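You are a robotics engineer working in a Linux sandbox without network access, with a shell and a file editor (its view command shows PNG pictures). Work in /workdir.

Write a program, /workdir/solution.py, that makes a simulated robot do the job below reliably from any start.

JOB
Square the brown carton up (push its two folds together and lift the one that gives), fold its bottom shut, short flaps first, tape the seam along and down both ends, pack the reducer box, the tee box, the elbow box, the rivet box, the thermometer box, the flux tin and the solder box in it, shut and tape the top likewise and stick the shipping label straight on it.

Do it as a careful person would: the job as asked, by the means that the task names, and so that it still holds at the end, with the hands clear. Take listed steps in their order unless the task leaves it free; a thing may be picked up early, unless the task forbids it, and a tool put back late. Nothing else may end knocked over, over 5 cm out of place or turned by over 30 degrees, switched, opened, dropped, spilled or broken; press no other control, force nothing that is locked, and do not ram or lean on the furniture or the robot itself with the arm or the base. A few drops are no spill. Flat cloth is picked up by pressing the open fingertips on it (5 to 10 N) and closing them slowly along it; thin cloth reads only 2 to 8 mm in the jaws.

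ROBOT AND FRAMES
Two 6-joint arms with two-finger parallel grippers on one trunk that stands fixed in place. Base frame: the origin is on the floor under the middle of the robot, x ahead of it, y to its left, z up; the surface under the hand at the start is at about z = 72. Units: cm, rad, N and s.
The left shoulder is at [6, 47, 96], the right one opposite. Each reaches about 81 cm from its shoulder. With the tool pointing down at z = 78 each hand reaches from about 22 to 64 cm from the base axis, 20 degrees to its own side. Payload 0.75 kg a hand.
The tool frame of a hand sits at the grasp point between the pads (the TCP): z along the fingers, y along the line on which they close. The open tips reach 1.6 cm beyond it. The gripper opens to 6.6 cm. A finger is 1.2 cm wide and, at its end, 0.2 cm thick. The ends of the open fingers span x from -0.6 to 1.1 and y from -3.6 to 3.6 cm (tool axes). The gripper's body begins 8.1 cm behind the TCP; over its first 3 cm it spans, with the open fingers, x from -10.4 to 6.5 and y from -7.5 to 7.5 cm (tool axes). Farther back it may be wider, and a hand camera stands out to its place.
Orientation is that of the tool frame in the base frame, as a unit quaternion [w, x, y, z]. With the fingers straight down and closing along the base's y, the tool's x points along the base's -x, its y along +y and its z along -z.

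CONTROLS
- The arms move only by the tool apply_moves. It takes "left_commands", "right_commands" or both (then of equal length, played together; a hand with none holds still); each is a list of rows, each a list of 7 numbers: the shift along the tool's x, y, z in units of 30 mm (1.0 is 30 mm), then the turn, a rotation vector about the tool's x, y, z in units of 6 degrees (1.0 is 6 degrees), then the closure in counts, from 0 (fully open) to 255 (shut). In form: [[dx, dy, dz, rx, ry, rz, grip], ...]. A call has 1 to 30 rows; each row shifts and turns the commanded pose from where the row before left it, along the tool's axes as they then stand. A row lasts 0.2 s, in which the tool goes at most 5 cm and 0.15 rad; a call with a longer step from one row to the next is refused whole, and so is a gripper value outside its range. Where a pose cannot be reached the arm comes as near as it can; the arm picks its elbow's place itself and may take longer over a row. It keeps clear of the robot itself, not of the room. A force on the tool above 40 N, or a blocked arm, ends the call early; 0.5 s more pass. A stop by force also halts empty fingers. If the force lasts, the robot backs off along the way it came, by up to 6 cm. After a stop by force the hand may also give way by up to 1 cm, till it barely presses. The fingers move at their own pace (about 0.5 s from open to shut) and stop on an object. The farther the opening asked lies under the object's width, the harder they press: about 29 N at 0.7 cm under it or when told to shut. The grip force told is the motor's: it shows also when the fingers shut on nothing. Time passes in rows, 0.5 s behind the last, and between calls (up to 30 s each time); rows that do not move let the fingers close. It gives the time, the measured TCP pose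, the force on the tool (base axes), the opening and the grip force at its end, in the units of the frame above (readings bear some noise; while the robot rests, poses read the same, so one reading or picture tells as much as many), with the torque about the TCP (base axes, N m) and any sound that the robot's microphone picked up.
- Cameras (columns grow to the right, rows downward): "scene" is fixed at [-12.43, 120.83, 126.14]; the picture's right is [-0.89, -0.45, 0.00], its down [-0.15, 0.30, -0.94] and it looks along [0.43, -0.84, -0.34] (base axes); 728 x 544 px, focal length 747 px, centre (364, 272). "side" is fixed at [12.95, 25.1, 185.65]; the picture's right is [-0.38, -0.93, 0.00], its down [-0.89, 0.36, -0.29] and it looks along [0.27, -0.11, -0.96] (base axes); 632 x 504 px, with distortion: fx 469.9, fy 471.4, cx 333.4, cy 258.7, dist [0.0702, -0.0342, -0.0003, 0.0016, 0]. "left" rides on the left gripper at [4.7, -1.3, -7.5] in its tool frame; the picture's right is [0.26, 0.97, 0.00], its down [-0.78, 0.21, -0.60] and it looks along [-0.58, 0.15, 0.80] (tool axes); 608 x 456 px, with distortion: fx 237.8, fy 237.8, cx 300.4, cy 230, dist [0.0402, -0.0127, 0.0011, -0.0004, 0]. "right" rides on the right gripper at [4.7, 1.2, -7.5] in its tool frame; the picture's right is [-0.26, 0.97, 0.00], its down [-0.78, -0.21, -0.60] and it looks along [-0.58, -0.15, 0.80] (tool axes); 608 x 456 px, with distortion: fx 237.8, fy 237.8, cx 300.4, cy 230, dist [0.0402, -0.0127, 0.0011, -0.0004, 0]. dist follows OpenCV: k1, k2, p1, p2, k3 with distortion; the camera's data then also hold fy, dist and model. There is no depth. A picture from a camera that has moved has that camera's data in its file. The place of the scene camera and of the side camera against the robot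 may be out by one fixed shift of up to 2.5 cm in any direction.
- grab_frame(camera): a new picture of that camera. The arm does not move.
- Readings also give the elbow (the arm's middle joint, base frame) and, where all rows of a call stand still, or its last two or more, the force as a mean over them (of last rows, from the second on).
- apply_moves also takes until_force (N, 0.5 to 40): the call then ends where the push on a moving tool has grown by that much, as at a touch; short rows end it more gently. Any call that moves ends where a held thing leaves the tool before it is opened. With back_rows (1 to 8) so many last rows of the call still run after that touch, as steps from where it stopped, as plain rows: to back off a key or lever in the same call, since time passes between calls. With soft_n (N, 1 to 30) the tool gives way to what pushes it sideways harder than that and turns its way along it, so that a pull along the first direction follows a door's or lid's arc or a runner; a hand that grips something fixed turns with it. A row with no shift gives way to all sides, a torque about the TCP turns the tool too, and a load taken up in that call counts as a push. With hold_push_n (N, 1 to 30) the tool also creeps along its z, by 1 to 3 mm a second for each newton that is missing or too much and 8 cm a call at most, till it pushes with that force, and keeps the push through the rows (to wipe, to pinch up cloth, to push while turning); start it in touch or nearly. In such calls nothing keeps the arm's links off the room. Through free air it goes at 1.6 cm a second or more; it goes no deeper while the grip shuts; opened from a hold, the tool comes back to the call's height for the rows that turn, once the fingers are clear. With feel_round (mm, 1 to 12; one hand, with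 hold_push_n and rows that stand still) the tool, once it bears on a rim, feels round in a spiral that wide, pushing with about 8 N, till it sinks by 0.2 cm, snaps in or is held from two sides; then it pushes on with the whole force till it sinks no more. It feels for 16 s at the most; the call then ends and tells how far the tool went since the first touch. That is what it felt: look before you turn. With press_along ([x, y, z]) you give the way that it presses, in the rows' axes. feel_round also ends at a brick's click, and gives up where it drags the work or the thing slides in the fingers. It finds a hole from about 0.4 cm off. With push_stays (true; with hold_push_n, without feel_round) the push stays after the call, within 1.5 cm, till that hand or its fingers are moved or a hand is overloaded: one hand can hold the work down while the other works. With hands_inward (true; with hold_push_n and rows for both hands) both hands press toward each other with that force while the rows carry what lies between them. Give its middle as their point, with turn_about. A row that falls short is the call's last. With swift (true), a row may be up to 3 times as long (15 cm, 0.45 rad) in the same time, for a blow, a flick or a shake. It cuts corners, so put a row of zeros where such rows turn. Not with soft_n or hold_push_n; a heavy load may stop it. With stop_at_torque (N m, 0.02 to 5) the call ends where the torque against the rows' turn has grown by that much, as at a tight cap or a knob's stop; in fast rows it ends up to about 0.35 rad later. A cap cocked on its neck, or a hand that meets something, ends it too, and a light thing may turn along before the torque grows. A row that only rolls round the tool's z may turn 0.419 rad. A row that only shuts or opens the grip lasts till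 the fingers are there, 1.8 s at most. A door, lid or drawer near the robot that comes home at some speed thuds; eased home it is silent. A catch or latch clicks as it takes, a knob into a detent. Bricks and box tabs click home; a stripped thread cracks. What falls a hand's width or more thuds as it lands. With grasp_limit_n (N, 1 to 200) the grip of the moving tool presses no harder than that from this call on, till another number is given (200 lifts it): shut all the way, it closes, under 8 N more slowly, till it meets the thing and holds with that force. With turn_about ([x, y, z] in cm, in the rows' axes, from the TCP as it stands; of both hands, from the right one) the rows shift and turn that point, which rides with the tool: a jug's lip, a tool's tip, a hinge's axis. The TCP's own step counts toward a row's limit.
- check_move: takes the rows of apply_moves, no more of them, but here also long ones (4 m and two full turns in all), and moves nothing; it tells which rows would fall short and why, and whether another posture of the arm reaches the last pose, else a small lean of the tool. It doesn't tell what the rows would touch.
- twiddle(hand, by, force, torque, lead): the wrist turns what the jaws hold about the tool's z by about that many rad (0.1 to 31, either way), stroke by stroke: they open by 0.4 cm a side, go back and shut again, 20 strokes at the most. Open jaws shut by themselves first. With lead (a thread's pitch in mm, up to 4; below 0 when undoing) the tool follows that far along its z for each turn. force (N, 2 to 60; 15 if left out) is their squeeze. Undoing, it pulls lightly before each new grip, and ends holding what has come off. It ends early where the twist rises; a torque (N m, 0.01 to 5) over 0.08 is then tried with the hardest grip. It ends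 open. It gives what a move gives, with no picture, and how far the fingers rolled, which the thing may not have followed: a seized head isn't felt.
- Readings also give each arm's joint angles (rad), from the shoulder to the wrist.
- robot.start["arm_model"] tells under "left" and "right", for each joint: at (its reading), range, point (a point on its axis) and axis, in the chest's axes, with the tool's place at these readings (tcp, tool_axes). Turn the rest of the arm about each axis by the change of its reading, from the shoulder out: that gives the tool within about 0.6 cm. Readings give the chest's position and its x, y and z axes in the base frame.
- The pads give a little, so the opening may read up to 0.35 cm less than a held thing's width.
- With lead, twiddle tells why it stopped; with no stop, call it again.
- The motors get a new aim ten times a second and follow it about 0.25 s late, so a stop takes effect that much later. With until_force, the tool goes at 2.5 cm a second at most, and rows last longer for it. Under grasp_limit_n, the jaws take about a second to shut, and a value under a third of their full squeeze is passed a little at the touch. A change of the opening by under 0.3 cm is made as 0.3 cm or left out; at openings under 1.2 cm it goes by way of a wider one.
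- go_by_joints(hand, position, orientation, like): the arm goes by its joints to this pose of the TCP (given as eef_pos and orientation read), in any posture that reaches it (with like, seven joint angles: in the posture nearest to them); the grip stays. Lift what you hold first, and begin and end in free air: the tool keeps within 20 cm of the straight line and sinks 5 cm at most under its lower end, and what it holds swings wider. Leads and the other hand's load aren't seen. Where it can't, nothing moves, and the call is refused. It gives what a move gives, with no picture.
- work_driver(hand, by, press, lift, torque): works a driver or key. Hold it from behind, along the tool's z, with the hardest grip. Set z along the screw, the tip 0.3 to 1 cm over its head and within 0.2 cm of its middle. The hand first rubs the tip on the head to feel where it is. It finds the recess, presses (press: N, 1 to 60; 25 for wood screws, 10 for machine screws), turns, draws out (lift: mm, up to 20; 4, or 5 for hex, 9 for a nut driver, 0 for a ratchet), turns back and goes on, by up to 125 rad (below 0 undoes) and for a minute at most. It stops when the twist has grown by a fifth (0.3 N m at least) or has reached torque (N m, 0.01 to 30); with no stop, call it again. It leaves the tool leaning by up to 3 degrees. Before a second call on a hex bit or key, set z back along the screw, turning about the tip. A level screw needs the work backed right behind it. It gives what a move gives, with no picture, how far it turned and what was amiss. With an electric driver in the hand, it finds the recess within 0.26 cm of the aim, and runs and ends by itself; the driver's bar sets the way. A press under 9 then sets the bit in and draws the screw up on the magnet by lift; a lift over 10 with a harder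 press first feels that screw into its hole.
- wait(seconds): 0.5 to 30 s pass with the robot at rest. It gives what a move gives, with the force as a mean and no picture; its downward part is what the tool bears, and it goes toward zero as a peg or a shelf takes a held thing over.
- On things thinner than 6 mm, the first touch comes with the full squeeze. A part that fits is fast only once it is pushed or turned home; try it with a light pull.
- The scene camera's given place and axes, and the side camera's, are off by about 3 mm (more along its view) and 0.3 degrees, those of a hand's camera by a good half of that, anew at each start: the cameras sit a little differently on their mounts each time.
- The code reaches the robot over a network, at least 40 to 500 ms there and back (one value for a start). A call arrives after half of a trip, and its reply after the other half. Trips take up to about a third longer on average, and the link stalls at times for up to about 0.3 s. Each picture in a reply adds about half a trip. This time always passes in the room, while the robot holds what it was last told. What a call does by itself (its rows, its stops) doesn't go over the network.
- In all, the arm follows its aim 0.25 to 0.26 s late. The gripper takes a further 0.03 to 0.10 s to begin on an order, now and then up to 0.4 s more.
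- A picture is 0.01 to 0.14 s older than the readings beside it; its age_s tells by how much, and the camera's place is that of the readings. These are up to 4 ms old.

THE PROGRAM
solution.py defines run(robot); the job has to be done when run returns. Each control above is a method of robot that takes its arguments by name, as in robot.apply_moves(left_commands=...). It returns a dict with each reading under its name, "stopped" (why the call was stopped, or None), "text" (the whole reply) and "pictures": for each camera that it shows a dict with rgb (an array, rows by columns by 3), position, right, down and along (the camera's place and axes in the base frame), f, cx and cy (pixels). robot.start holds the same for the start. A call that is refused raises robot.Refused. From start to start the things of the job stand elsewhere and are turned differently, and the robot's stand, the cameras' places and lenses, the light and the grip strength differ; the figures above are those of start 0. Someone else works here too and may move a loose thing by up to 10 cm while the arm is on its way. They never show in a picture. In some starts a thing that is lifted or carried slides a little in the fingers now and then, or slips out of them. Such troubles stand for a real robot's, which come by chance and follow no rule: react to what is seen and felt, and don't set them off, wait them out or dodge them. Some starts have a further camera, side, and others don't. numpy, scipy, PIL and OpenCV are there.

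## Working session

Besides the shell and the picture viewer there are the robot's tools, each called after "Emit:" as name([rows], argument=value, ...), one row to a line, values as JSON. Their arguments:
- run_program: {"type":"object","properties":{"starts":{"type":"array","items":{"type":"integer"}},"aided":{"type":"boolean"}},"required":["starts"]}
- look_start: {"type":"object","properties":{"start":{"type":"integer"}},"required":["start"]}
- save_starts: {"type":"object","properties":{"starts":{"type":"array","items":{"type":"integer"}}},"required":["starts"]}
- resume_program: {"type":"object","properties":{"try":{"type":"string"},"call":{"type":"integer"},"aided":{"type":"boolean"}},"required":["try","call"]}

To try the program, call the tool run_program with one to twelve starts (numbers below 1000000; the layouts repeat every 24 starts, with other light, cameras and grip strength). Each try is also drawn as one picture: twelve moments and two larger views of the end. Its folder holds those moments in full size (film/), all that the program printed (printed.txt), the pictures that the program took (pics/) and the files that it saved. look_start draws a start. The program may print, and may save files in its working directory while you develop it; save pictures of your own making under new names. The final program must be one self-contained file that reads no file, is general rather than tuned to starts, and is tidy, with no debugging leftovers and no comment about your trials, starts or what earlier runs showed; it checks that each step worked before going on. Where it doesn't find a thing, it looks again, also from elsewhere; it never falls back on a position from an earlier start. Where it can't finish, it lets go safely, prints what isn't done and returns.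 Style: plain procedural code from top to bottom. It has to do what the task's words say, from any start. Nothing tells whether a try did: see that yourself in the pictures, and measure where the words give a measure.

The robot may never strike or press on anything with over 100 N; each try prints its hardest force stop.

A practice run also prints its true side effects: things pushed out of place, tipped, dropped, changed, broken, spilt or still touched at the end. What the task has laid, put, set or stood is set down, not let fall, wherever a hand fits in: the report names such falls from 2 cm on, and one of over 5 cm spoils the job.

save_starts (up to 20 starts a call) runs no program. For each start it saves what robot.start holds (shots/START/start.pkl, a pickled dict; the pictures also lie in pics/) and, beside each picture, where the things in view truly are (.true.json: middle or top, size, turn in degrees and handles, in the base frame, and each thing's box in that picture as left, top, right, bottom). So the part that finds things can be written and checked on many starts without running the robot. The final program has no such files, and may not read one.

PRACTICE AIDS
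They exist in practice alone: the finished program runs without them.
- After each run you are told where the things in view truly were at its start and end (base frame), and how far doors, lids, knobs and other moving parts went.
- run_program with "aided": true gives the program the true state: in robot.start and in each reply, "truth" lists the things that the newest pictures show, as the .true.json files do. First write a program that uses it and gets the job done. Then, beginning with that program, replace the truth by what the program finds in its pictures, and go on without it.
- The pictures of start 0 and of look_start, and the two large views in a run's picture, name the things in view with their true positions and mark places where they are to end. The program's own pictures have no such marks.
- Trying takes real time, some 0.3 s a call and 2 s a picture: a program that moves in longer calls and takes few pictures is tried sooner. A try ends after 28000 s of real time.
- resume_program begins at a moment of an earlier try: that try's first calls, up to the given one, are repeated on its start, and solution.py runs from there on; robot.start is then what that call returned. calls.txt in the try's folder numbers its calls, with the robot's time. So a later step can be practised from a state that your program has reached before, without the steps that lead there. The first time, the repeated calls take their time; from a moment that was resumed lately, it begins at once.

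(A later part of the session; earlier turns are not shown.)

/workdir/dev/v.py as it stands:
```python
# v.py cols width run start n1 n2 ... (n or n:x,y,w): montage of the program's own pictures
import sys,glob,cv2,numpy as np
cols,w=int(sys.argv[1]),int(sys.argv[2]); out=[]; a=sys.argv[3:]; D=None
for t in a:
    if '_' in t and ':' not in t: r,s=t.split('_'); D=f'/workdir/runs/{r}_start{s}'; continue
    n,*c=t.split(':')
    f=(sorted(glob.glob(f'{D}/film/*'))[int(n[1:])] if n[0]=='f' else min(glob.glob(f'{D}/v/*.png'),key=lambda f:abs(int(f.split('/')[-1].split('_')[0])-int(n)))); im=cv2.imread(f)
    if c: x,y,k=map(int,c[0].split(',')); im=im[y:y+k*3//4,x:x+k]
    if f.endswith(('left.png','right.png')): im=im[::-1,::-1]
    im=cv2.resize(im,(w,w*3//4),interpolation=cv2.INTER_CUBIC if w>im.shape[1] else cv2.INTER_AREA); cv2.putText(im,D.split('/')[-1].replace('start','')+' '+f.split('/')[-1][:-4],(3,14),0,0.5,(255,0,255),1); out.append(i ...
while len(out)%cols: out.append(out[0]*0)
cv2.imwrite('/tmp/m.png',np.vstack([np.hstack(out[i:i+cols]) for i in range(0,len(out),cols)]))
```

```bash
cd /workdir; cat dev/dry2.py; sed -n 50,150p dev/src/85_pack.py
```

```text
# dry2.py layouts... : runs solution.py (dev build) on a perfect kinematic robot; prints warnings
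import sys,os,pickle,numpy as np,time,collections
D=f'/tmp/dry{os.getpid()}'; os.makedirs(D,exist_ok=True); os.chdir(D)
L=pickle.load(open('/workdir/dev/layouts.pkl','rb')); GUNS=pickle.load(open('/workdir/dev/guns.pkl','rb'))
def one(n):
    open('log.txt','w').close(); G={}; exec(compile(open(os.environ.get('SOL','/workdir/solution.py')).read(),'solution.py','exec'),G); g=type('g',(),{})(); vars(g).update(G); S=g.S; g.DEV.dry=True
    r0=pickle.load(open(f'/workdir/shots/{n}/start.pkl','rb')); T=L[n]
    class Fake:
        class Refused(Exception): pass
        def __init__(s): s.q={h:g.joints_in(r0,h) for h in g.HANDS}; s.g={h:0 for h in g.HANDS}; s.t=0; s.start=s.read()
        def read(s):
            r=dict(clock=s.t,stopped=None,text='heard: rip snap\n'*(s.t>0)*0,pictures={c:{} for c in('side','scene','left','right')})
            for h in s.q:
                r[h+'_joint angles']=np.insert(S.arm[h].q if s.t else s.q[h],2,0); r[h+'_opening']=max(6.6*(1-s.g[h]/255),getattr(S,'dry_width',0.3)); r[h+'_grasp_force']=0; r[h+'_eef_pos']=np.zeros(3); r[h+'_wrist_force']=[0,0,0]
            return r
        def apply_moves(s,**k):
            for h in s.q:
                if k.get(h+'_commands'): s.g[h]=k[h+'_commands'][-1][6]; m=len(k[h+'_commands'])
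            s.t+=0.2*m+0.7; return s.read()
        def go_by_joints(s,hand,position,orientation,like):
            S.arm[hand].q=np.delete(like,2); s.t+=4; g.note('   HOP',g.callers(),hand); return s.read()
        def grab_frame(s,camera): s.t+=2; return {}
    def survey():
        P=lambda k,d=0:g.vec(*T[k]['centre'][:2],T[k]['yaw']+d)
        S.things={k:P(k) for k in g.ITEMS}; c=P('brown carton'); S.things['carton']=g.vec(*g.placed((8.5,0,0),c)[:2],c[2])
        a,b=S.things['reducer box'],S.things['solder box']; yaw=g.azimuth_of(a-b)-90; S.things['order board']=g.vec(*g.placed((5.2,0,0),g.vec(*((a+b)/2)[:2],yaw))[:2],yaw)
        gun=g.vec(*GUNS[n][0][:2],GUNS[n][1]); S.things['tape gun']=gun; S.things['label feeder']=g.vec(*g.placed((7.2,-15.8,0),gun)[:2],gun[2]); S.things['tape board']=g.vec(*g.placed((0.23,-8.8,0),gun)[:2],gun[2]-90)
        for h in g.HANDS: g.travel(h,g.lookout(h,*g.LOOKOUTS[-1]))
    G['STEPS'][0]=(G['STEPS'][0][0],survey)
    drag=G['drag_flat_carton']
    def d(goal): drag(goal); S.things['carton']=goal.copy()
    def see_carton(*f,**k): S.robot.grab_frame(camera='side'); S.flaps=[float(np.mean(a)) for a in f or S.flaps]
    def fit_carton(v,st,p,f,r=3): return p.copy(),[float(np.mean(a)) for a in f],0.5+0.1*(st!=S.stance)
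    G.update(fit_carton=fit_carton,drag_flat_carton=d,see_flat_things=lambda:None,see_carton=see_carton,report=lambda r:None,peek=lambda *c:None)
    if os.path.exists('/workdir/dev/drystubs.py'): exec(open('/workdir/dev/drystubs.py').read(),dict(G=G,g=g,S=S,T=T,np=np))
    g.DEV.T=collections.defaultdict(lambda:collections.defaultdict(float))
    f=Fake(); t0=time.time(); G['run'](f); out=[]
    for l in open('log.txt'):
        if any(k in l for k in os.environ.get('K','CLEAR LIMIT MARGIN ROUTE SINGULAR STRETCH TROUBLE HOP BODY').split()): out.append(l.strip()[:150])
    print(f'== {n} time {f.t:.0f} cpu {time.time()-t0:.0f}',*out,sep='\n  ',flush=True)
for n in map(int,sys.argv[1:]): one(n)
    for up, share, short in ((21, 0.3, 3), (14, 0.6, 2.2), (9, 0.9, 1.6), (4, 1, 1.2), (1, 1, 1), (0.4, 1, 0), (0, 1, 0)):
        R = turn(X, 20 * row * share) @ leaning(90 - 90 * facing, pitch * (share if x > 0 else 1))
        place = vec(x + short * approach, 3.8 * row * share, FLOOR + up + height / 2 * cos(20) + width / 2 * sin(20))
        lowering.append(on_carton(Aim(place - R @ held, R)))
    return grasp, lowering


def plan_packing(name, pose):
    """The way to take an item that suits the arm's joints and keeps the hand clear."""
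    blocks = surroundings([name, "order board"])[1:] + carton_blocks(S.carton, S.flaps)

    def merit(choice):
        grasp, lowering = packing_way(name, pose, *choice)
        margin, path = max(joint_paths("left", [grasp, shifted(grasp, 21 * Z)] + lowering[:3:2] + lowering[-1:]), key=lambda way: way[0])
        free = room(hand_points("left", grasp.opening), [grasp, backed(grasp, 4), shifted(grasp, 12 * Z), lowering[-1]], blocks)
        return (2 * min(margin, 0.3) + 0.3 * min(path[:, 2].min(), 1.2) - 0.05 * effort("left", path[0])
                + 0.5 * min(free[:3].min(), 1.2) + 0.2 * min(free[3], 1) - 0.02 * abs(choice[2]))

    length, width, _ = S.sizes[name]
    quarters = (0, 2) if length - width > 1 else (0, 1, 2, 3)
    choice = max(itertools.product((1, -1), quarters, (0, 12, -12)), key=merit)
    note("   plan", name, choice, round(merit(choice), 2))  #D
    return choice


def look_for(name):
    """Searches the table and the carton for an item, on whichever side it may lie."""
    length, width, height = ITEMS[name][1:]
    board = S.things["order board"]
    between = (board + S.carton) / 2
    for spot in (board - 9 * X, board + 5 * X, between - 11 * X, between + 7 * X, S.carton - 3 * X, board + 14 * Y):
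        travel("left", Aim(vec(np.clip(spot[0], 26, 54), spot[1], 101), DOWNWARD, OPEN))
        views = [look("left")]
        fits = {size: find_item(name, size, views, spot, 24)
                for size in ((length, width, height), (length, height, width), (width, height, length))}
        size = max(fits, key=lambda size: fits[size][1])
        if fits[size][1] > 0.9:
            S.things[name], S.sizes[name] = fits[size][0], size
            compare_item(name, fits[size][0])  #D
            return
    raise Trouble(f"the {name} is not to be seen")


def hover_over(name):
    """Brings the left hand over an item and looks at it from there. Returns its pose and the way to take it."""
    for _ in range(3):
        pose = S.things[name]
        choice = plan_packing(name, pose)
        grasp, lowering = packing_way(name, pose, *choice)
        travel("left", shifted(grasp, 9 * Z), grasp, shifted(grasp, 21 * Z), *lowering)
        seen, certainty = find_item(name, S.sizes[name], [look("left")], pose, 12)
        check(certainty > 0.85, f"the {name} is not where it was")
        compare_item(name, seen)  #D
        length, width, _ = S.sizes[name]
        seen[2] = pose[2] + (length > width) * wrap(seen[2] - pose[2], 180 if length - width > 1 else 90)
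        S.things[name] = seen
        if norm((seen - pose) * vec(1, 1, 0.1)) < 2:
            break
    return seen, choice


def set_down(grasp):
    """Takes the item in the left hand back to where it stood."""
    high = shifted(grasp, 21 * Z)._replace(opening=0)
    move(step=2, left=shifted(aimed("left"), max(0, high.p[2] - aimed("left").p[2]) * Z))
    move(step=2.5, left=[high, grasp._replace(opening=0)])
    set_fingers("left", grasp.opening)
    S.arm["left"].put_back = None


def pack(name):
    if S.failures or name not in S.things:
        S.things.pop(name, None)
        see_carton()
        look_for(name)
    if (np.abs(in_carton(vec(*S.things[name][:2], 0))[:2]) < (HALF_LENGTH, HALF_WIDTH)).all():
        del S.things[name]
        return
    pose, choice = hover_over(name)
    see_carton()
    grasp, lowering = packing_way(name, pose, *choice)
    move(free=True, left=shifted(grasp, 3.5 * Z))
    move(step=1.5, left=grasp)
    set_fingers("left", 0)
    check(abs(opening_of("left") - S.sizes[name][1]) < 1, f"the fingers have missed the {name}")
    del S.things[name]
    S.arm["left"].put_back = partial(set_down, grasp)
    move(free=True, left=[shifted(grasp, 21 * Z)._replace(opening=0), lowering[0]])
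    move(step=1.8, left=lowering[1:-3])
    move(step=0.8, left=lowering[-3:])
    check(opening_of("left") > 1, f"the {name} has slipped from the fingers")
    set_fingers("left", opening_of("left") + 1.5)
    S.arm["left"].put_back = None
    move(step=2.5, left=lowering[-4::-1])
    compare_packed(name)  #D
```

```bash
cd /workdir; for d in 070_start15 078_start20 078_start7 078_start16 079_start40 079_start27 079_start31 079_start35; do echo == $d; grep -A8 "SEEN fold_short_flaps.*\[90 " runs/$d/log.txt | grep "SEEN fold_short\|fold_far_flap.* r .*o0\.[1-9]" | cut -c1-170; done; cd dev; python3 v.py 3 520 079_27 323:200,120,320 328:200,120,320 329:200,150,320 079_40 367:200,120,320 374:200,120,320 375
```

```text
== 070_start15
[75] SEEN fold_short_flaps:1465 [37.5 -1.4 89 ] [90 60 0 0] 0.53 moved [-0.8 -0.2 -2.4] err [-0.3 0 -1 ] z 85.6 left b=96 left wall=88 right b=62
[79 166] fold_far_flap:1475 r p[46.3 -9 92.4] d[0.3 -0.1 0.4] a0 F[-8 -6 8] o0.30
[80 170] fold_far_flap:1477 r p[44.9 -8.8 91.8] d[-0 0.1 0.2] a1 F[-1 -2 10] o0.30
[287] SEEN fold_short_flaps:1465 [36.3 5.5 89.8] [90 76 -10 -10] 0.52 moved [-0.4 -0.3 0.8] err [-0.4 0 0.8] z 77.2 back t=-8 front t=-10 left b=90 left t=91 left wall=88
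[290 604] fold_far_flap:1475 r p[44.8 -2 83.9] d[-0.1 -0 0.1] a1 F[-9 -7 7] o0.28
[291 607] fold_far_flap:1477 r p[43.9 -2 83.4] d[0.1 -0 -0 ] a2 F[-1 -2 10] o0.29
== 078_start20
[75] SEEN fold_short_flaps:1567 [39 -0.7 93.2] [90 64 0 0] 0.49 moved [0.5 0.2 2 ] err [-0 -0.3 -0.8] z 85.6 left b=92 left wall=88 right b=54
[80 176] fold_far_flap:1588 r p[48 -7.5 92.5] d[-0.1 0 0.6] a1 F[-9 -7 3] o0.28
[81 180] fold_far_flap:1590 r p[46.6 -7.2 92.1] d[-0.4 0.4 0.5] a1 F[0 2 3] o0.34
[323] SEEN fold_short_flaps:1567 [36.9 4.9 91.2] [90 56 -10 -10] 0.44 moved [0 -0.2 2 ] err [-0.1 -0.3 2.2] z 77.2 back t=-8 front t=-9 left b=90 left t=89 left wall=88 r
[328 675] fold_far_flap:1588 r p[45.1 -2.1 84 ] d[-0.6 0.3 0.2] a1 F[-11 -7 5] o0.34
[329 678] fold_far_flap:1590 r p[43.9 -2.1 83.6] d[-0.7 0.3 0.2] a2 F[-1 3 6] o0.32
== 078_start7
[128] SEEN fold_short_flaps:1567 [39.1 -1.2 89 ] [90 58 0 0] 0.57 moved [-0.1 0.1 -2.4] err [0.5 -0.2 -2 ] z 85.6 left b=94 left wall=88 right b=56
[132 311] fold_far_flap:1588 r p[47.8 -8.5 92.6] d[0.1 0.3 0.7] a1 F[3 2 14] o0.25
[133 314] fold_far_flap:1590 r p[46.3 -8.3 92 ] d[-0.3 0.5 0.5] a1 F[-0 3 11] o0.29
== 078_start16
[76] SEEN fold_short_flaps:1567 [38.5 -1.3 91.3] [90 56 0 0] 0.43 moved [0.2 -0.2 0.7] err [0 -0.2 -1.7] z 85.6 left b=92 left wall=88 right b=56
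[81 173] fold_far_flap:1588 r p[47.2 -8.4 92.5] d[-0.1 0.1 0.6] a0 F[-8 -8 8] o0.29
[82 176] fold_far_flap:1590 r p[45.9 -8 92.2] d[-0.3 0.5 0.6] a1 F[-1 -0 6] o0.32
[323] SEEN fold_short_flaps:1567 [37 5.5 87.8] [90 52 -10 -10] 0.43 moved [0 0.1 1 ] err [-0.1 0.1 0.8] z 77.2 back t=-8 front t=-8 left b=90 left t=93 left wall=88 right
[326 670] fold_far_flap:1588 r p[45 -2.2 84.1] d[-0.4 0 0.3] a1 F[-9 -8 7] o0.29
[327 673] fold_far_flap:1590 r p[43.9 -2 83.7] d[-0.4 0.2 0.2] a1 F[-1 3 9] o0.30
[365] SEEN fold_short_flaps:1567 [27.4 5.5 89.9] [90 68 -6 -10] 0.38 moved [0 -0.9 -0.1] err [-5.8 -0 1.9] z 77.2 back t=-12 front t=27 left t=92 left wall=88 right t=80
[387] SEEN fold_short_flaps:1567 [29 4.2 84.7] [90 68 14 -10] 0.39 moved [0.2 -1 -2.6] err [-3.8 0.4 -3.3] z 77.2 back t=-5 front t=34 left b=90 left t=90 left wall=88 ri
[392 804] fold_far_flap:1588 r p[39.5 -3.8 87.2] d[2.6 0.2 3.4] a6 F[4 -2 23] o0.59
== 079_start40
[82] SEEN fold_short_flaps:1623 [39 -1.3 90.8] [90 54 0 0] 0.65 moved [0.2 -0.1 -0.8] err [-0 0 -2.2] z 85.6 left b=92 left wall=88 right b=55
[86 178] fold_far_flap:1644 r p[47.8 -8.4 92.5] d[0.1 0.2 0.5] a1 F[-7 -6 10] o0.32
[87 181] fold_far_flap:1646 r p[46.3 -8.2 92 ] d[-0.3 0.5 0.4] a1 F[1 2 7] o0.32
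[367] SEEN fold_short_flaps:1623 [37.5 4.8 88.2] [90 48 -10 -10] 0.56 moved [-0.6 0.7 0.8] err [-0.1 0.4 0.2] z 77.2 back t=-8 front t=-9 left b=90 left t=91 left wall=88
[372 669] fold_far_flap:1644 r p[45.9 -3 84 ] d[-0.1 -0.1 0.2] a0 F[-10 -10 6] o0.26
[373 671] fold_far_flap:1646 r p[44.3 -3.6 86 ] d[-0.6 -0.7 2.6] a32 F[-6 -11 2] o0.27 STOP row 8 (right hand): the force on the tool passed its limit at 45 N (the readin
[390] SEEN fold_short_flaps:1623 [37.2 3.7 82.2] [90 82 2 -10] 0.55 moved [0 -0.2 0.4] err [-0.2 0 0.2] z 77.2 back t=-7 front t=2 left b=90 left t=91 left wall=88
[395 709] fold_far_flap:1644 r p[44.5 -4.8 84 ] d[-0.3 0.1 0.2] a0 F[-6 -6 5] o0.24
[396 713] fold_far_flap:1646 r p[43.4 -4.5 83.6] d[-0.3 0.2 0.2] a2 F[-1 1 5] o0.30
== 079_start27
[77] SEEN fold_short_flaps:1623 [38.3 -0.2 88 ] [90 54 0 0] 0.69 moved [-0.2 0.4 0 ] err [0.3 0.2 0 ] z 85.6 left b=96 left wall=88 right b=53
[82 169] fold_far_flap:1644 r p[46.8 -7.7 92.4] d[0 0.2 0.5] a0 F[-5 -4 8] o0.25
[83 173] fold_far_flap:1646 r p[45.3 -7.4 91.8] d[-0.3 0.4 0.2] a1 F[-1 0 8] o0.29
[323] SEEN fold_short_flaps:1623 [37.3 5.4 86.5] [90 50 -10 -10] 0.76 moved [0 0.2 -0.4] err [0.1 0.3 0.5] z 77.2 back t=-8 front t=-10 left b=90 left t=90 left wall=88 r
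[326 633] fold_far_flap:1644 r p[45.3 -2.3 83.8] d[-0.2 0.2 0 ] a1 F[-10 -9 6] o0.29
[327 635] fold_far_flap:1646 r p[43.6 -2.9 85.5] d[-0.8 -0.5 2.1] a31 F[-6 -10 4] o0.25 STOP row 8 (right hand): the force on the tool passed its limit at 50 N (the readi
[344] SEEN fold_short_flaps:1623 [37 4 80.9] [90 52 4 -10] 0.69 moved [0.1 -0.6 -0.6] err [0.6 0.1 1.9] z 77.2 back t=-8 left b=90 left t=90 left wall=88 right t=49
[348 672] fold_far_flap:1644 r p[44 -4.3 83.9] d[-0.5 0.4 0.1] a1 F[-8 -7 4] o0.22
[349 675] fold_far_flap:1646 r p[43 -3.9 83.4] d[-0.4 0.5 -0 ] a1 F[-1 2 7] o0.29
== 079_start31
[73] SEEN fold_short_flaps:1623 [37.6 -1.2 91.4] [90 62 0 0] 0.69 moved [-0.1 0.1 1 ] err [-0.3 -0.3 -0.6] z 85.6 left b=92 left wall=88 right b=60
[78 153] fold_far_flap:1644 r p[46.5 -8.3 92.6] d[0.1 0.1 0.7] a1 F[-7 -5 8] o0.28
[79 156] fold_far_flap:1646 r p[45.1 -8 92.2] d[-0.2 0.4 0.6] a2 F[-0 2 10] o0.30
== 079_start35
[75] SEEN fold_short_flaps:1623 [38.3 -1.2 89.2] [90 54 0 0] 0.65 moved [0 0 -2] err [-0 0.1 -1.8] z 85.6 left b=92 left wall=88 right b=53
[80 165] fold_far_flap:1644 r p[46.8 -8.9 92.3] d[-0 -0.2 0.3] a0 F[-8 -7 6] o0.27
[81 169] fold_far_flap:1646 r p[45.3 -8.4 91.7] d[-0.4 0.3 0.2] a1 F[-1 -1 7] o0.30
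```

View /tmp/m.png

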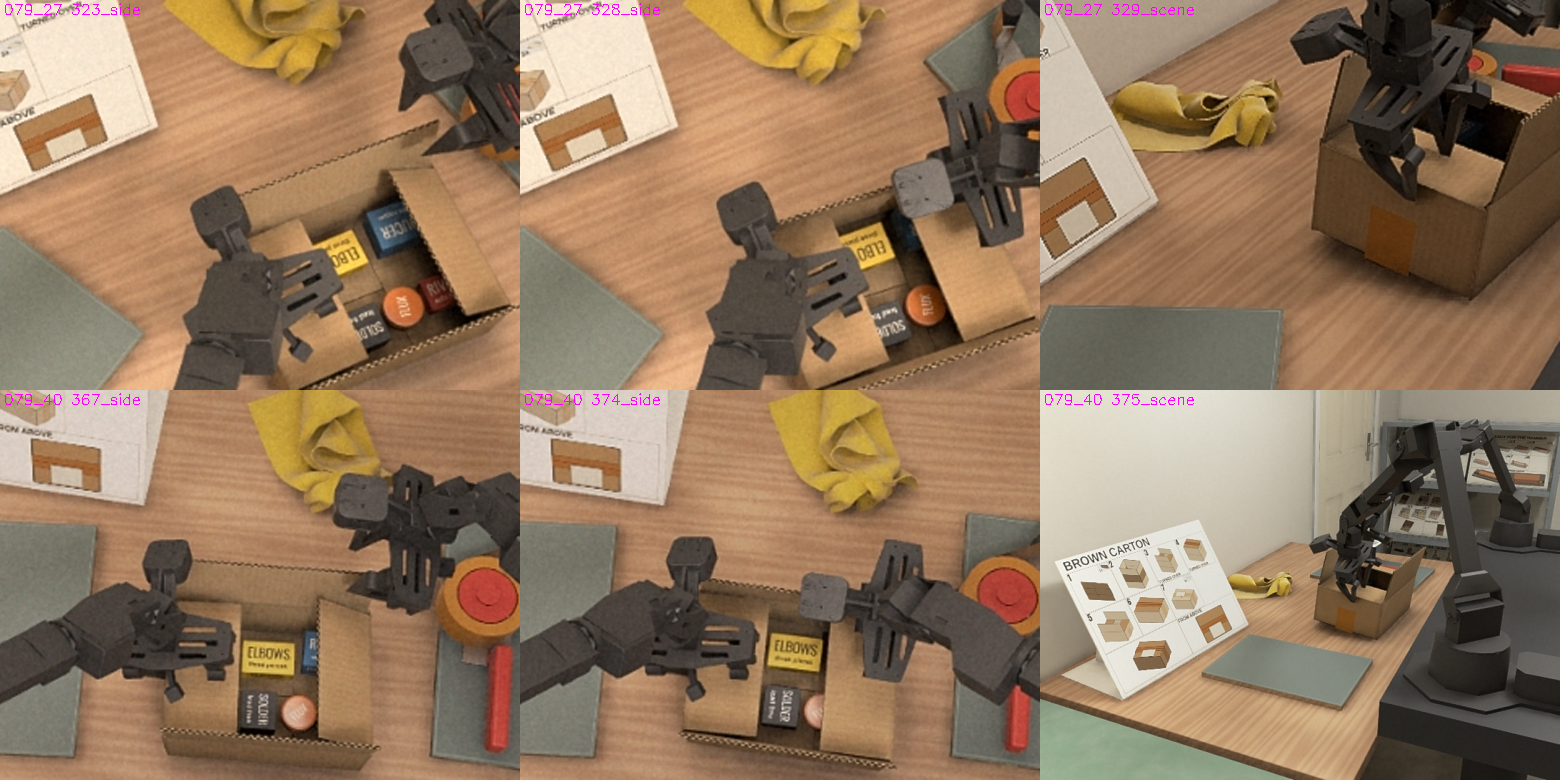

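```bash
cd /workdir; for d in 079_start40 079_start27 079_start31 079_start35; do echo == $d; grep -A12 "fold_far_flap:1651" runs/$d/log.txt | grep "truth\|SEEN\|:165[37]" | cut -c1-150; done; cd dev; python3 v.py 3 520 079_40 402:200,120,320 405:200,120,320 408:200,120,320 403:330,170,260 406:330,170,260 409:330,170,260
```

```text
== 079_start40
[91] truth (array([39 , -1.4, 85.6]), 92.0) back b=51 left b=86 left wall=88 right b=90
[92 189] fold_far_flap:1653 r p[46 -8.3 92 ] d[-0.3 0.4 0.1] a1 F[4 5 -0] o1.31
[94] truth (array([39 , -1.4, 85.6]), 92.0) back b=52 left b=86 left wall=88 right b=95
[95 191] fold_far_flap:1657 r p[44.2 -9.5 93.1] d[-0 -0 -0.5] a1 F[5 6 -2] o2.58
[97] truth (array([38.8, -1.4, 85.6]), 92.0) back b=52 left b=86 left wall=88 right b=89
[98 192] fold_far_flap:1657 r p[42.8 -10.1 94.2] d[-0 -0.1 -0.5] a1 F[4 7 -2] o3.98
[100] truth (array([38.6, -1.4, 85.6]), 92.0) back b=52 left b=86 left wall=88 right b=92
[103] SEEN hold_near_flap:1631 [38.6 -1.4 91.4] [90 90 54 0] 0.61 moved [-0.4 -0.1 0.6] err [-0 -0 -0.6] z 85.6 back b=53 left b=86 left wall=88 right
[400] truth (array([37.8, 3.4, 77.2]), 80.0) front t=50 left t=89 left wall=88 right b=90 right t=88
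[401 721] fold_far_flap:1653 r p[43.5 -4.7 84 ] d[0.2 -0.1 0.2] a1 F[5 8 -4] o1.30
[403] truth (array([37.7, 3.3, 77.2]), 80.0) front t=52 left t=89 left wall=88 right b=90 right t=88
[404 722] fold_far_flap:1657 r p[41.1 -5.4 84.7] d[0 -0.2 -0.7] a1 F[3 8 -10] o2.64
[406] truth (array([36.3, 3.3, 77.2]), 73.0) front t=53 left t=89 left wall=88 right b=90 right t=88
[407 723] fold_far_flap:1657 r p[39.8 -5.8 86.2] d[0.2 -0.4 -0.4] a1 F[3 8 -5] o4.06
[409] truth (array([36.2, 3.3, 77.2]), 72.0) back t=-7 front t=54 left t=89 left wall=88 right t=87
[412] SEEN hold_near_flap:1631 [35.9 2.4 73.2] [90 90 54 -10] 0.49 moved [-1.2 -1.2 -9 ] err [-0.4 -0.8 0.2] z 77.2 back t=-7 front t=55 left b=90 lef
== 079_start27
[87] truth (array([38.4, -0.5, 85.6]), 88.0) back b=52 left b=86 left wall=89 right b=89
[88 181] fold_far_flap:1653 r p[45.2 -7.8 92.1] d[-0.1 0.1 0.2] a0 F[2 4 -0] o1.40
[90] truth (array([38.4, -0.5, 85.6]), 88.0) back b=55 left b=87 left wall=88 right b=91
[91 183] fold_far_flap:1657 r p[43.1 -8.6 93.3] d[0 -0 -0.3] a0 F[3 5 -3] o2.63
[93] truth (array([38.2, -0.4, 85.6]), 87.0) back b=55 left b=86 left wall=88 right b=89
[94 184] fold_far_flap:1657 r p[41.8 -9.1 94.4] d[0.1 -0.1 -0.3] a1 F[4 6 -3] o4.03
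[96] truth (array([38.2, -0.4, 85.6]), 87.0) back b=55 left b=86 left wall=88 right b=89
[99] SEEN hold_near_flap:1631 [38.3 -0.2 87.4] [90 90 54 0] 0.67 moved [0 0 -0.6] err [0.2 0.2 0.4] z 85.7 back b=56 left b=86 left wall=88 right b=89
[353] truth (array([37.1, 3.8, 77.2]), 79.0) front t=49 left t=89 left wall=88 right b=90 right t=89
[354 683] fold_far_flap:1653 r p[43.1 -4.1 83.8] d[0.1 0.3 0 ] a1 F[4 6 -3] o1.40
[356] truth (array([37.1, 3.8, 77.2]), 79.0) front t=53 left t=89 left wall=88 right b=90 right t=89
[357 685] fold_far_flap:1657 r p[41 -4.7 85.3] d[0.2 0.2 -0.2] a1 F[4 6 -5] o2.63
[359] truth (array([36.8, 3.9, 77.2]), 78.0) front t=53 left t=89 left wall=88 right b=90 right t=86
[360 687] fold_far_flap:1657 r p[39.5 -5 86.4] d[0.2 0.2 -0.2] a1 F[3 7 -4] o4.03
[362] truth (array([36.8, 3.9, 77.2]), 78.0) front t=53 left t=89 left wall=88 right b=90 right t=86
[365] SEEN hold_near_flap:1631 [36.9 3.9 77.9] [90 90 54 -10] 0.58 moved [-0.1 -0.1 -3 ] err [0.1 0 -0.1] z 77.2 back t=-7 front t=54 left b=90 left t
== 079_start31
[83] truth (array([37.9, -1.1, 85.6]), 91.0) back b=51 left b=86 left wall=88 right b=94
[84 164] fold_far_flap:1653 r p[44.8 -8.5 91.9] d[-0.1 -0 -0 ] a0 F[2 0 -2] o1.32
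[86] truth (array([37.9, -1.1, 85.6]), 91.0) back b=53 left b=86 left wall=88 right b=98
[87 166] fold_far_flap:1657 r p[42.8 -9.3 93.3] d[-0 -0 -0.3] a0 F[4 6 -3] o2.62
[89] truth (array([37.9, -1.1, 85.6]), 91.0) back b=54 left b=86 left wall=88 right b=98
[90 167] fold_far_flap:1657 r p[41.7 -10.3 94.6] d[0.2 -0.4 -0.2] a1 F[5 7 -3] o4.01
[92] truth (array([37.9, -1.1, 85.6]), 91.0) back b=54 left b=86 left wall=88 right b=93
[95] SEEN hold_near_flap:1631 [37.7 -1.4 88.8] [90 90 54 0] 0.53 moved [0.1 -0.1 -2.6] err [-0.1 -0.2 -2.2] z 85.6 back b=54 left b=86 left wall=88 ri
== 079_start35
[85] truth (array([38 , -1.4, 85.6]), 89.0) back b=51 left b=87 left wall=89 right b=91
[86 177] fold_far_flap:1653 r p[45.1 -8.6 91.9] d[-0.3 0.1 0 ] a0 F[1 1 -1] o1.33
[88] truth (array([37.9, -1.4, 85.6]), 90.0) back b=53 left b=87 left wall=89 right b=90
[89 178] fold_far_flap:1657 r p[43.2 -9.4 93.5] d[-0.1 0.1 -0.1] a0 F[5 5 -2] o2.59
[91] truth (array([37.9, -1.4, 85.6]), 89.0) back b=54 left b=87 left wall=89 right b=88
[92 180] fold_far_flap:1657 r p[41.9 -10 94.7] d[0 0 -0.1] a0 F[4 7 -1] o3.99
[94] truth (array([37.9, -1.4, 85.6]), 89.0) back b=54 left b=87 left wall=89 right b=88
[97] SEEN hold_near_flap:1631 [38 -1.2 89.2] [90 90 54 0] 0.61 moved [-0.2 0 0 ] err [0.2 0.2 0.2] z 85.6 back b=55 left b=87 left wall=89 right b=88
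```

View /tmp/m.png

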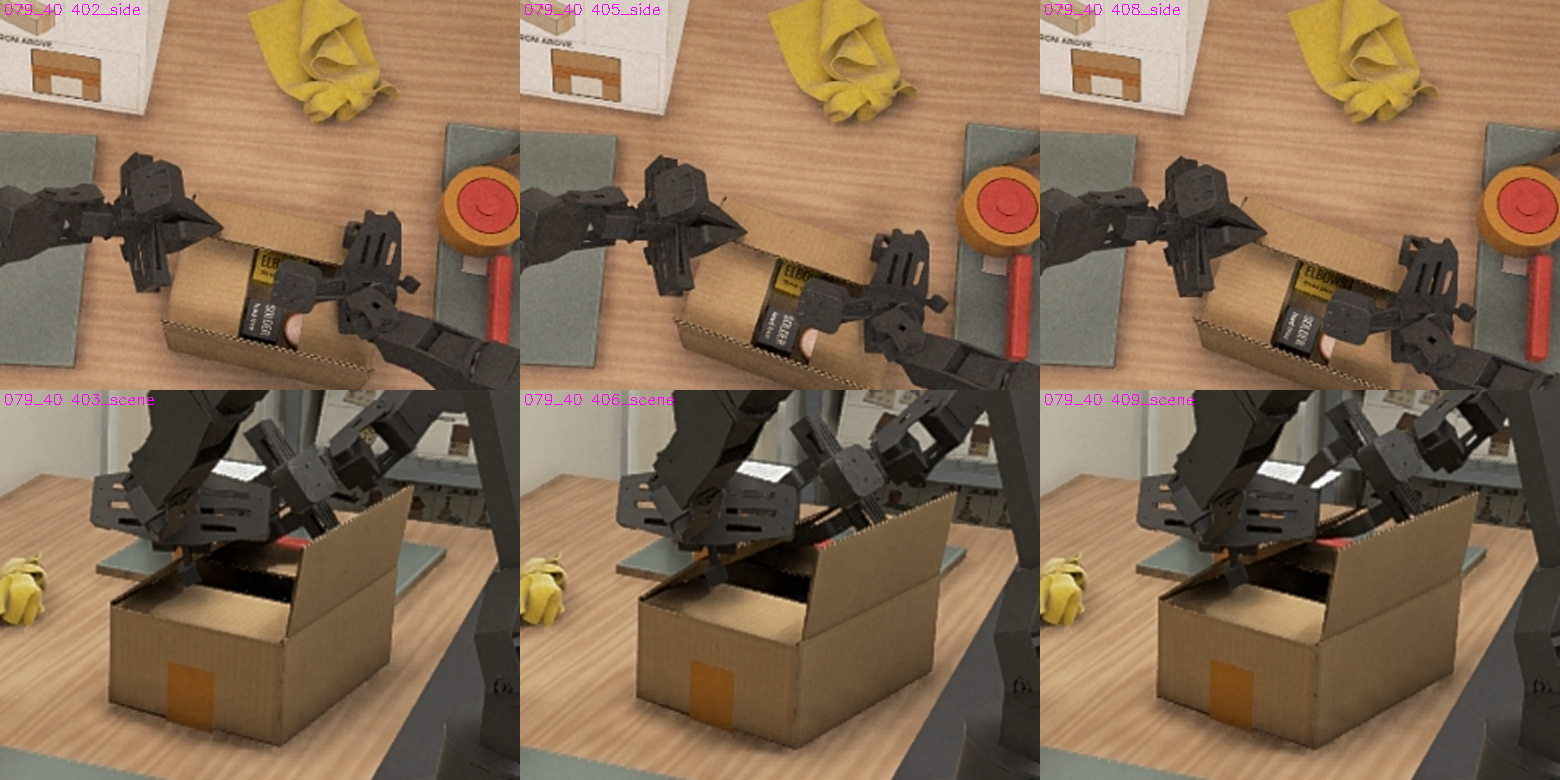

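```bash
cd /workdir; cat dev/src/90_label.py; sed -n 92,175p dev/src/70_carton.py; cat dev/drystubs.py
```

```text
# ---------------------------------------------------------------- the label

LABEL_PINCH, LABEL_PLACE = vec(-4.2, 1, 0), vec(0, 4, CARD)


def pinching_label(azimuth):
    """The axes of a hand that pinches a corner of a label whose length runs toward the azimuth."""
    return turn(Z, azimuth) @ turn(Y, 15) @ leaning(-30, 90, 90)


def at_feeder(pose, back, up, opening=None):
    return tips_at(placed(LABEL_PINCH + vec(-back, 0, LABEL_LIES + 0.2 + up), pose), pinching_label(pose[2]), opening)


def laying(forward, up, opening=None):
    return on_carton(tips_at(LABEL_PLACE + LABEL_PINCH + vec(forward, 0, up), pinching_label(0), opening))


def dabbing(place, up, force=0):
    return on_carton(tips_at(place + up * Z, leaning(180, 20), 4, -force * Z))


def label_on_carton():
    """Where the label lies on the carton, and how far it is askew; None if it isn't there."""
    see_carton()
    height = on_carton(Aim(LABEL_PLACE, np.eye(3))).p[2]
    pose = find_label([S.view], S.carton, 12, height)
    return None if pose is None else (in_carton(vec(*pose[:2], height)), pose[2] - S.carton[2])


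def take_label():
    """Draws the label from its feeder and brings it over the carton."""
    pose = S.things["label feeder"]
    for _ in range(3):
        travel("right", at_feeder(pose, 5, 9, 2.5), at_feeder(pose, 0, 0), at_feeder(pose, 10, 14), laying(1.3, 10), laying(0, 1.3))
        seen = find_label(overview(), pose, 14, LABEL_LIES)
        check(seen is not None, "the label is not to be seen")
        astray, pose = norm(seen[:2] - pose[:2]), seen
        S.things["label feeder"] = pose
        if astray < 1.5:
            break
    move(step=2, free=True, right=at_feeder(pose, 5, 0))
    settle("right")
    move(step=1, right=at_feeder(pose, 0, 0))
    set_fingers("right", 0)
    move(step=1.5, right=[at_feeder(pose, 3, 2), at_feeder(pose, 10, 6)])
    move(step=3, free=True, right=[at_feeder(pose, 10, 14), laying(1.3, 10)])
    see_carton()
    check(find_label([S.view], pose, 2, LABEL_LIES) is None, "the label has stayed on its feeder")


def lay_label():
    """Lays the label on the near flap beside the seam, where the left hand holds it while the right lets go."""
    move(step=2, free=True, right=laying(1.3, 6.5))
    settle("right")
    peek("right", "side"); true_label()  #D
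    move(step=0.6, right=[laying(1.3, 5), laying(0.6, 3), laying(0.1, 1.4)])
    place = LABEL_PLACE + X
    travel("left", dabbing(place, 7), dabbing(place, 0), dabbing(place - 6 * X, 0))
    move(free=True, left=dabbing(place, 2))
    move(step=0.7, left=[dabbing(place, 0), dabbing(place, 0, 10)])
    move(rest=2, right=laying(0, 1.2, 1))
    move(step=0.8, right=[backed(laying(0, 1.2), 3), shifted(backed(laying(0, 1.2), 6), 3 * Z)])
    park("right")


def press_label_on(middle):
    for x in (-2, -4.8, 4.8):
        place = middle + x * X
        move(step=1.2, left=[shifted(aimed("left"), 0 * Z), shifted(aimed("left"), 2 * Z), dabbing(place, 2),
                             dabbing(place, 0), dabbing(place, 0, 10)])
    move(left=[dabbing(place, 0), dabbing(place, 8)])
    park("left")


def stick_label():
    lying = S.failures and label_on_carton()
    if lying:
        travel("left", dabbing(lying[0], 4), dabbing(lying[0] - 5 * X, 0), dabbing(lying[0] + 5 * X, 0))
        press_label_on(lying[0])
    else:
        take_label()
        lay_label()
        press_label_on(LABEL_PLACE)
    lying = label_on_carton()
    peek("scene"); true_label(); note("   label seen", lying)  #D
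    check(lying, "the label is not on the carton")
    print(f"The label lies {abs(lying[1]):.0f} degrees off the carton's edges.")
    line = place_flat_carton()
    pose = S.things["carton"]
    squeeze = min(28, 880 / waist_lever(pose[None], line)[0])

    def lower(height, inward=0, force=0):
        return dict(left=at_left_fold(pose, line, LANDING, 0.47 + height + high["left"], force=-force * Z),
                    right=at_right_fold(pose, line, LANDING + inward, FLAT_HEIGHT + height + high["right"], -force * Z))

    def lift(*stages):
        """Each stage is the angle of the short walls, the squeeze and the right hand's downward push."""
        ways = {"left": [], "right": []}
        for angle, force, down in stages:
            slide, up = np.interp(angle, (35, 70), (LANDING, 7)), np.interp(angle, (22, 35, 80), (0, 0.4, 1.1))
            ways["left"].append(at_left_fold(pose, line, slide + up * cos(angle), 0.47 + up + high["left"],
                                             np.interp(angle, (50, 80), (23, 44)), force * X - Z * (angle < 30)))
            ways["right"].append(at_right_fold(pose, line, 17 * (1 - cos(angle)) - slide, 0.7 + 17 * sin(angle) + high["right"],
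                                               -force * X - down * Z))
        move(step=0.8, **ways)
        overshoot = (measured("left").p - aimed("left").p - measured("right").p + aimed("right").p) @ heading(pose[2])
        note("   overshoot", stages[-1], round(overshoot, 1))  #D
        check(overshoot < 2.5, "a finger has slipped off the carton's fold")
        return overshoot

    sprung, high = S.sizes["carton"][2], dict.fromkeys(HANDS, 0)
    move(free=True, **lower(5 + sprung))
    move(free=True, **lower(2 + sprung))
    settle(*HANDS)
    move(step=0.6, rest=1, **lower(0, force=5))
    high = {hand: np.clip(measured(hand).p[2] - aimed(hand).p[2] + 0.05, -0.4, 0.3) for hand in HANDS}
    note("   felt", high)  #D
    move(**lower(0, force=2))
    move(step=0.3, **lower(0, 1.5, 2))
    lift((2, 6, 1), (2, 12, 0))
    lift((4, 14, -1), (4, squeeze, -1), (4, squeeze, -1), (7, squeeze, -1), (7, squeeze, -1), (12, squeeze, 0), (22, 18, 3))
    if lift((35, 10, 4), (50, 7, 4)) < -2.6:
        lift((35, 8, 0), (18, 8, 0), (2, 8, 0), (2, 0, 0))
        raise Trouble("the carton does not give")
    lift((65, 5, 5), (80, 4, 7), (90, 3, 12))
    S.stance, S.flaps, S.carton = LYING, [0, 0, 0, 0], vec(*placed((-1.6, 0, 0), pose)[:2], pose[2] + 180)
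    del S.things["carton"]
    move(step=1.5, left=[shifted(aimed("left"), out * heading(S.carton[2]) + up * Z) for out, up in ((0.5, 1.5), (2, 10))])
    see_carton()


def on_carton(aim, pose=None):
    """An aim, given in the axes of the carton from the middle of its upper face, in the base frame."""
    pose = S.carton if pose is None else pose
    top = S.stance.height + (HALF_WIDTH + CARD if S.stance.tilt else HALF_HEIGHT)
    axes = turn(Z, pose[2])
    return Aim(placed(aim.p + top * Z, pose), axes @ aim.R, aim.opening, (aim.push.reshape(2, 3) @ axes.T).ravel())


def crease_force(angle, radius, torque, rest=0):
    """The force that holds a flap at an angle, at a radius from its crease."""
    yielding = (rest + 4.9) / 0.573
    return torque / radius * np.clip((angle - rest) / (yielding - rest), 0, 1) * np.interp(angle, (90, 120), (1, 0.6))


def in_carton(point):
    """A point of the base frame in the axes of the carton."""
    return (point - on_carton(Aim(0 * Z, np.eye(3))).p) @ turn(Z, S.carton[2])


def tips_of(hand):
    """Where a hand's fingertips are, in the axes of the carton."""
    return in_carton(backed(measured(hand), -1.6).p)


def pinning(hand, height, force=0):
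    """Fingertips on the upper wall of the lying tube, which they keep from springing flat."""
    point, R, opening = (7 * X, leaning(180, 45), 4) if hand == "left" else (1.5 * Y, leaning(-30, 40), 6)
    return on_carton(tips_at(point + (height + 0.4) * Z, R, opening, force * (0.5 * X - Z)))


def pin(hand):
    travel(hand, pinning(hand, 4), pinning(hand, 0))
    move(step=1, **{hand: [pinning(hand, 0.3), pinning(hand, 0, 16 if hand == "left" else 22)]})
    check(abs(tips_of(hand)[2]) < 1.5, "the carton does not stand square")


def unpin(hand):
    aim = aimed(hand)
    move(step=1.5, **{hand: [shifted(aim, 0 * Z), shifted(aim, 6 * Z - 2 * MIRROR[hand] * heading(S.carton[2]))]})

import os
_FAIL=set(os.environ.get('FAIL','').split('|'))-{''}; _done=set()
def _check(c,m):
    if not c and 'way' in m: g.note('   TROUBLE',m)
    for k in _FAIL:
        if k in str(m) and (k,str(m)) not in _done: _done.add((k,str(m))); raise G['Trouble'](m)
class _V: warmth=None
_P={}
def _find_item(name,size,views,place,reach): return _P.setdefault(name,place.copy()).copy(),(1.2 if tuple(size)==tuple(g.ITEMS[name][1:]) else 0.5)
def _see_tube():
    S.robot.grab_frame(camera='side')
    if S.stance: S.flaps=[55,0,0,0]
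    return bool(S.stance)
_lab=[0]
def _loc():
    _lab[0]+=1
    return (g.LABEL_PLACE,0.0)
G.update(look=lambda c:(S.robot.grab_frame(camera=c),_V)[1],find_gun=lambda v,p,r:S.things.get('tape gun',p).copy(),find_label=lambda v,p,r,h:p.copy(),find_item=_find_item,see_grip=lambda:None,see_roller_on_seam=lambda:0,
    across_seam=lambda v,i,p,r:np.zeros((len(p),131)),check=_check,see_tube=_see_tube,label_on_carton=_loc)
S.view=_V
_ob=G['opening_of']; G['opening_of']=lambda h:max(_ob(h),4.0) if (g.callers().startswith('pack') or S.arm[h].put_back) else _ob(h)
_sv=G['STEPS'][0][1]
def _survey():
    _sv(); _P.update({k:S.things[k].copy() for k in g.ITEMS})
G['STEPS'][0]=(G['STEPS'][0][0],_survey)
def _see_carton(*f):
    S.robot.grab_frame(camera='side'); f=f or S.flaps; new=[]
    for a,old in zip(f,S.flaps):
        new.append(float(a) if not np.ndim(a) else (float(np.clip(old,*a)) if S.failures else max(50.0,a[0]+1) if a[1]>55 else float(np.mean(a))))
    S.flaps=new
G['see_carton']=_see_carton
G['fit_carton']=lambda v,st,p,f,r=3:(p.copy(),[float(np.mean(a)) for a in f],0.5+0.4*((st!=S.stance)^(r>10)))

G['wall_force']=lambda:5.2*np.sign(g.gun_point(g.ROLLER)[0])
def _ft(): S.seat[1]=S.last_wall*float(os.environ.get('TW',17))*(g.gun_point(g.ROLLER)[2]<0.2)
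G['feel_twist']=_ft
```

```bash
cd /workdir; echo 31; grep -B22 -A3 "TROUBLE tape" runs/079_start31/log.txt | cut -c1-190; echo 27;  grep -B22 -A3 "TROUBLE tape" runs/079_start27/log.txt | cut -c1-190
```

```text
31
[130 246] roll_on_wall:1890 r p[61.4 -10.6 101.7] d[-0 0.2 -0.2] a1 F[-3 0 -2] o2.19 tz-10
roller [-15.5 -4.3 114 ] [-15.3 0 -4.3] lead [-0.2 0.1 0.2] twist -0.0 wall -0.0
[131 247] roll_on_wall:1895 r p[59.9 -9.6 100.5] d[0 0.1 -1.5] a1 F[11 1 -7] o2.19 tz-66
roller [-13.5 -4.3 114 4 ] [-13.6 0.2 -5.6] lead [-0.2 -0.1 1.2] twist -0.0 wall -3.6
[132 249] roll_on_wall:1895 r p[59.8 -9.3 101.3] d[-0.2 0.3 -1.7] a2 F[4 -2 -10] o2.19 tz-67
roller [-13.5 -4.3 114 5.6] [-13.6 0.2 -4.9] lead [-0.2 -0.2 1.7] twist -0.0 wall -3.6
[133 250] roll_on_wall:1895 r p[59.8 -8.9 102 ] d[-0.3 0.6 -1.5] a2 F[5 -3 -10] o2.21 tz-85
roller [-13.5 -4.3 114 7.2] [-13.7 -0.2 -4.5] lead [-0.2 -0 1.7] twist -1.0 wall -4.7
PROBE twist -3.2 felt -1.6 pivot -4
TRUE roller [-13.6 -1.9 -5.4] model [-13.9 -0.2 -4.6]
[135 252] roll_on_wall:1895 r p[59.7 -8.9 102.8] d[-0.3 0.8 -1.7] a2 F[6 -3 -10] o2.25 tz-89
roller [-13.5 -3.3 114 7.7] [-13.9 -0.1 -3.8] lead [-0.2 0 1.8] twist -3.8 wall -4.9
PROBE twist -5.1 felt -5.5 pivot -5
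TRUE roller [-13.4 -1.9 -4.6] model [-14.4 -0.1 -4.1]
[137 253] roll_on_wall:1895 r p[59.6 -9 104.3] d[-0.3 0.7 -1.3] a2 F[9 -2 -10] o2.34 tz-100
roller [-13.5 -2.3 114 8 ] [-14.1 -0.1 -2.5] lead [-0.2 0.1 1.7] twist -7.4 wall -5.6
PROBE twist -8.2 felt -9.6 pivot -6
TRUE roller [-13.5 -2.4 -3.2] model [-14.8 -0.1 -2.8]
[139 254] roll_on_wall:1895 r p[59.5 -9 105 ] d[-0.3 0.8 -1.6] a3 F[7 -4 -9] o2.45 tz-112
roller [-13.5 -1.3 114 7.6] [-14.2 0.1 -1.9] lead [-0.2 0.1 1.9] twist -11.1 wall -6.3
PROBE twist -12.1 felt -13.4 pivot -6
TRUE roller [-13.5 -2.3 -2.6] model [-14.8 0.1 -2.3]
TROUBLE tape the bottom seam the tape does not take on the end wall
[142] truth (array([39.7, 1.9, 85.6]), 149.0) back b=90 front b=90 left b=90 left wall=88
[143 257] stand_back:2262 l p[32.5 6.1 92.4] d[-0.1 -0.1 -0.2] a1 F[-2 0 7] o6.56
[144 259] stand_back:2264 l p[30.6 7.6 102.1] d[0.5 -0.1 0.1] a0 F[0 -0 -3] o6.57
27
[411 770] roll_on_wall:1895 r p[59.3 -10 97.4] d[-0.5 0.8 -1.6] a3 F[5 0 -9] o2.59 tz-94
roller [-13.5 -1.3 114 6.1] [-13.3 0.1 -1.4] lead [-0 -0.2 2 ] twist -15.1 wall -5.2
PROBE twist -15.3 felt -15.1 pivot -4
TRUE roller [-13.4 -0.2 -1 ] model [-13.3 0.1 -1.4]
[413 772] start_tape:1917 r p[59.8 -10.6 98.2] d[0 0.1 -1.2] a2 F[8 3 -8] o2.16 tz-2
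roller [-13.9 -1.3 112 ] [-13.6 0.1 -0.4] lead [-0 -0.2 2 ] twist -0.0 wall 0.4
[414 776] start_tape:1918 r p[49 -4.4 105 ] d[0 0.2 -1.1] a2 F[8 5 -7] o2.16 tz4
roller [-10 2.5 85 ] [-9.6 -0 3.4] lead [-0 -0.2 2 ] twist -0.0 wall -0.2
[415] GRIP true centre [5 -2.1 -0.7] pivot -4 twist -0.0 seen centre [5.2 -1.8 -0.3] x [-1.7 0.1 0.3 0 ] seat [-1 -0 0.4 0 ]
TRUE roller [-9.8 -0 3.3] model [-9.6 0.6 2.9]
[416 777] start_tape:1921 r p[49.3 -3.9 105.9] d[0 0 -0.7] a1 F[-5 -4 -4] o2.16 tz15
roller [-10 2.5 85 ] [-9.8 0 3.9] lead [-0.2 -0.2 0.9] twist -0.0 wall 0.3
sight seam 0.9 off -0.9 model [-9.8 0 3.9] contrast 1.27
[418 779] start_tape:1921 r p[49 -4.6 104.7] d[0 0.1 -0.8] a1 F[5 4 -5] o2.16 tz9
roller [-10 2.5 85 ] [-9.8 0.1 2.6] lead [-0.3 -0.3 0.9] twist -0.0 wall 0.0
sight seam 0.9 off 0.0 model [-9.8 0.1 2.6] contrast 1.2
[420 781] run_tape:1950 r p[49 -5 104.1] d[-0 -0.2 -0.2] a0 F[2 1 12] o2.16 tz22
roller [-10 1.4 85 0 -12 ] [-10.3 -0 2 ] lead [-0.3 -0.3 0.9] twist -0.0 wall 0.6
[421 783] run_tape:1952 r p[46.3 -3.5 104.1] d[0.1 -0.3 -0.2] a2 F[6 2 7] o2.16 tz-3
roller [-6.7 1.4 85 0.5 -12 ] [-7.8 0.2 1.9] lead [0.6 -0.5 0.9] twist -0.0 wall -0.7
[422 785] run_tape:1952 r p[42.3 -0.9 104.2] d[0.3 -0.3 -0.1] a2 F[4 2 7] o2.16 tz-9
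roller [-2.7 1.4 85 0.5 -12 ] [-3 -0.1 2 ] lead [0.9 -0.3 0.9] twist -0.0 wall -1.0
TROUBLE tape the top seam the tape does not run off the roll
[424] truth (array([38.8, 0.9, 77.2]), 150.0) back t=86 front b=90 front t=82 left t=90 left wall=88 right t=90
[425 788] stand_back:2262 l p[33.4 7.4 84.4] d[0.5 0.8 -0.1] a1 F[-3 8 6] o6.44
[426 790] stand_back:2264 l p[30.5 8.5 93.7] d[0 0.2 -0.2] a1 F[1 -1 -4] o6.59 heard: snap
```

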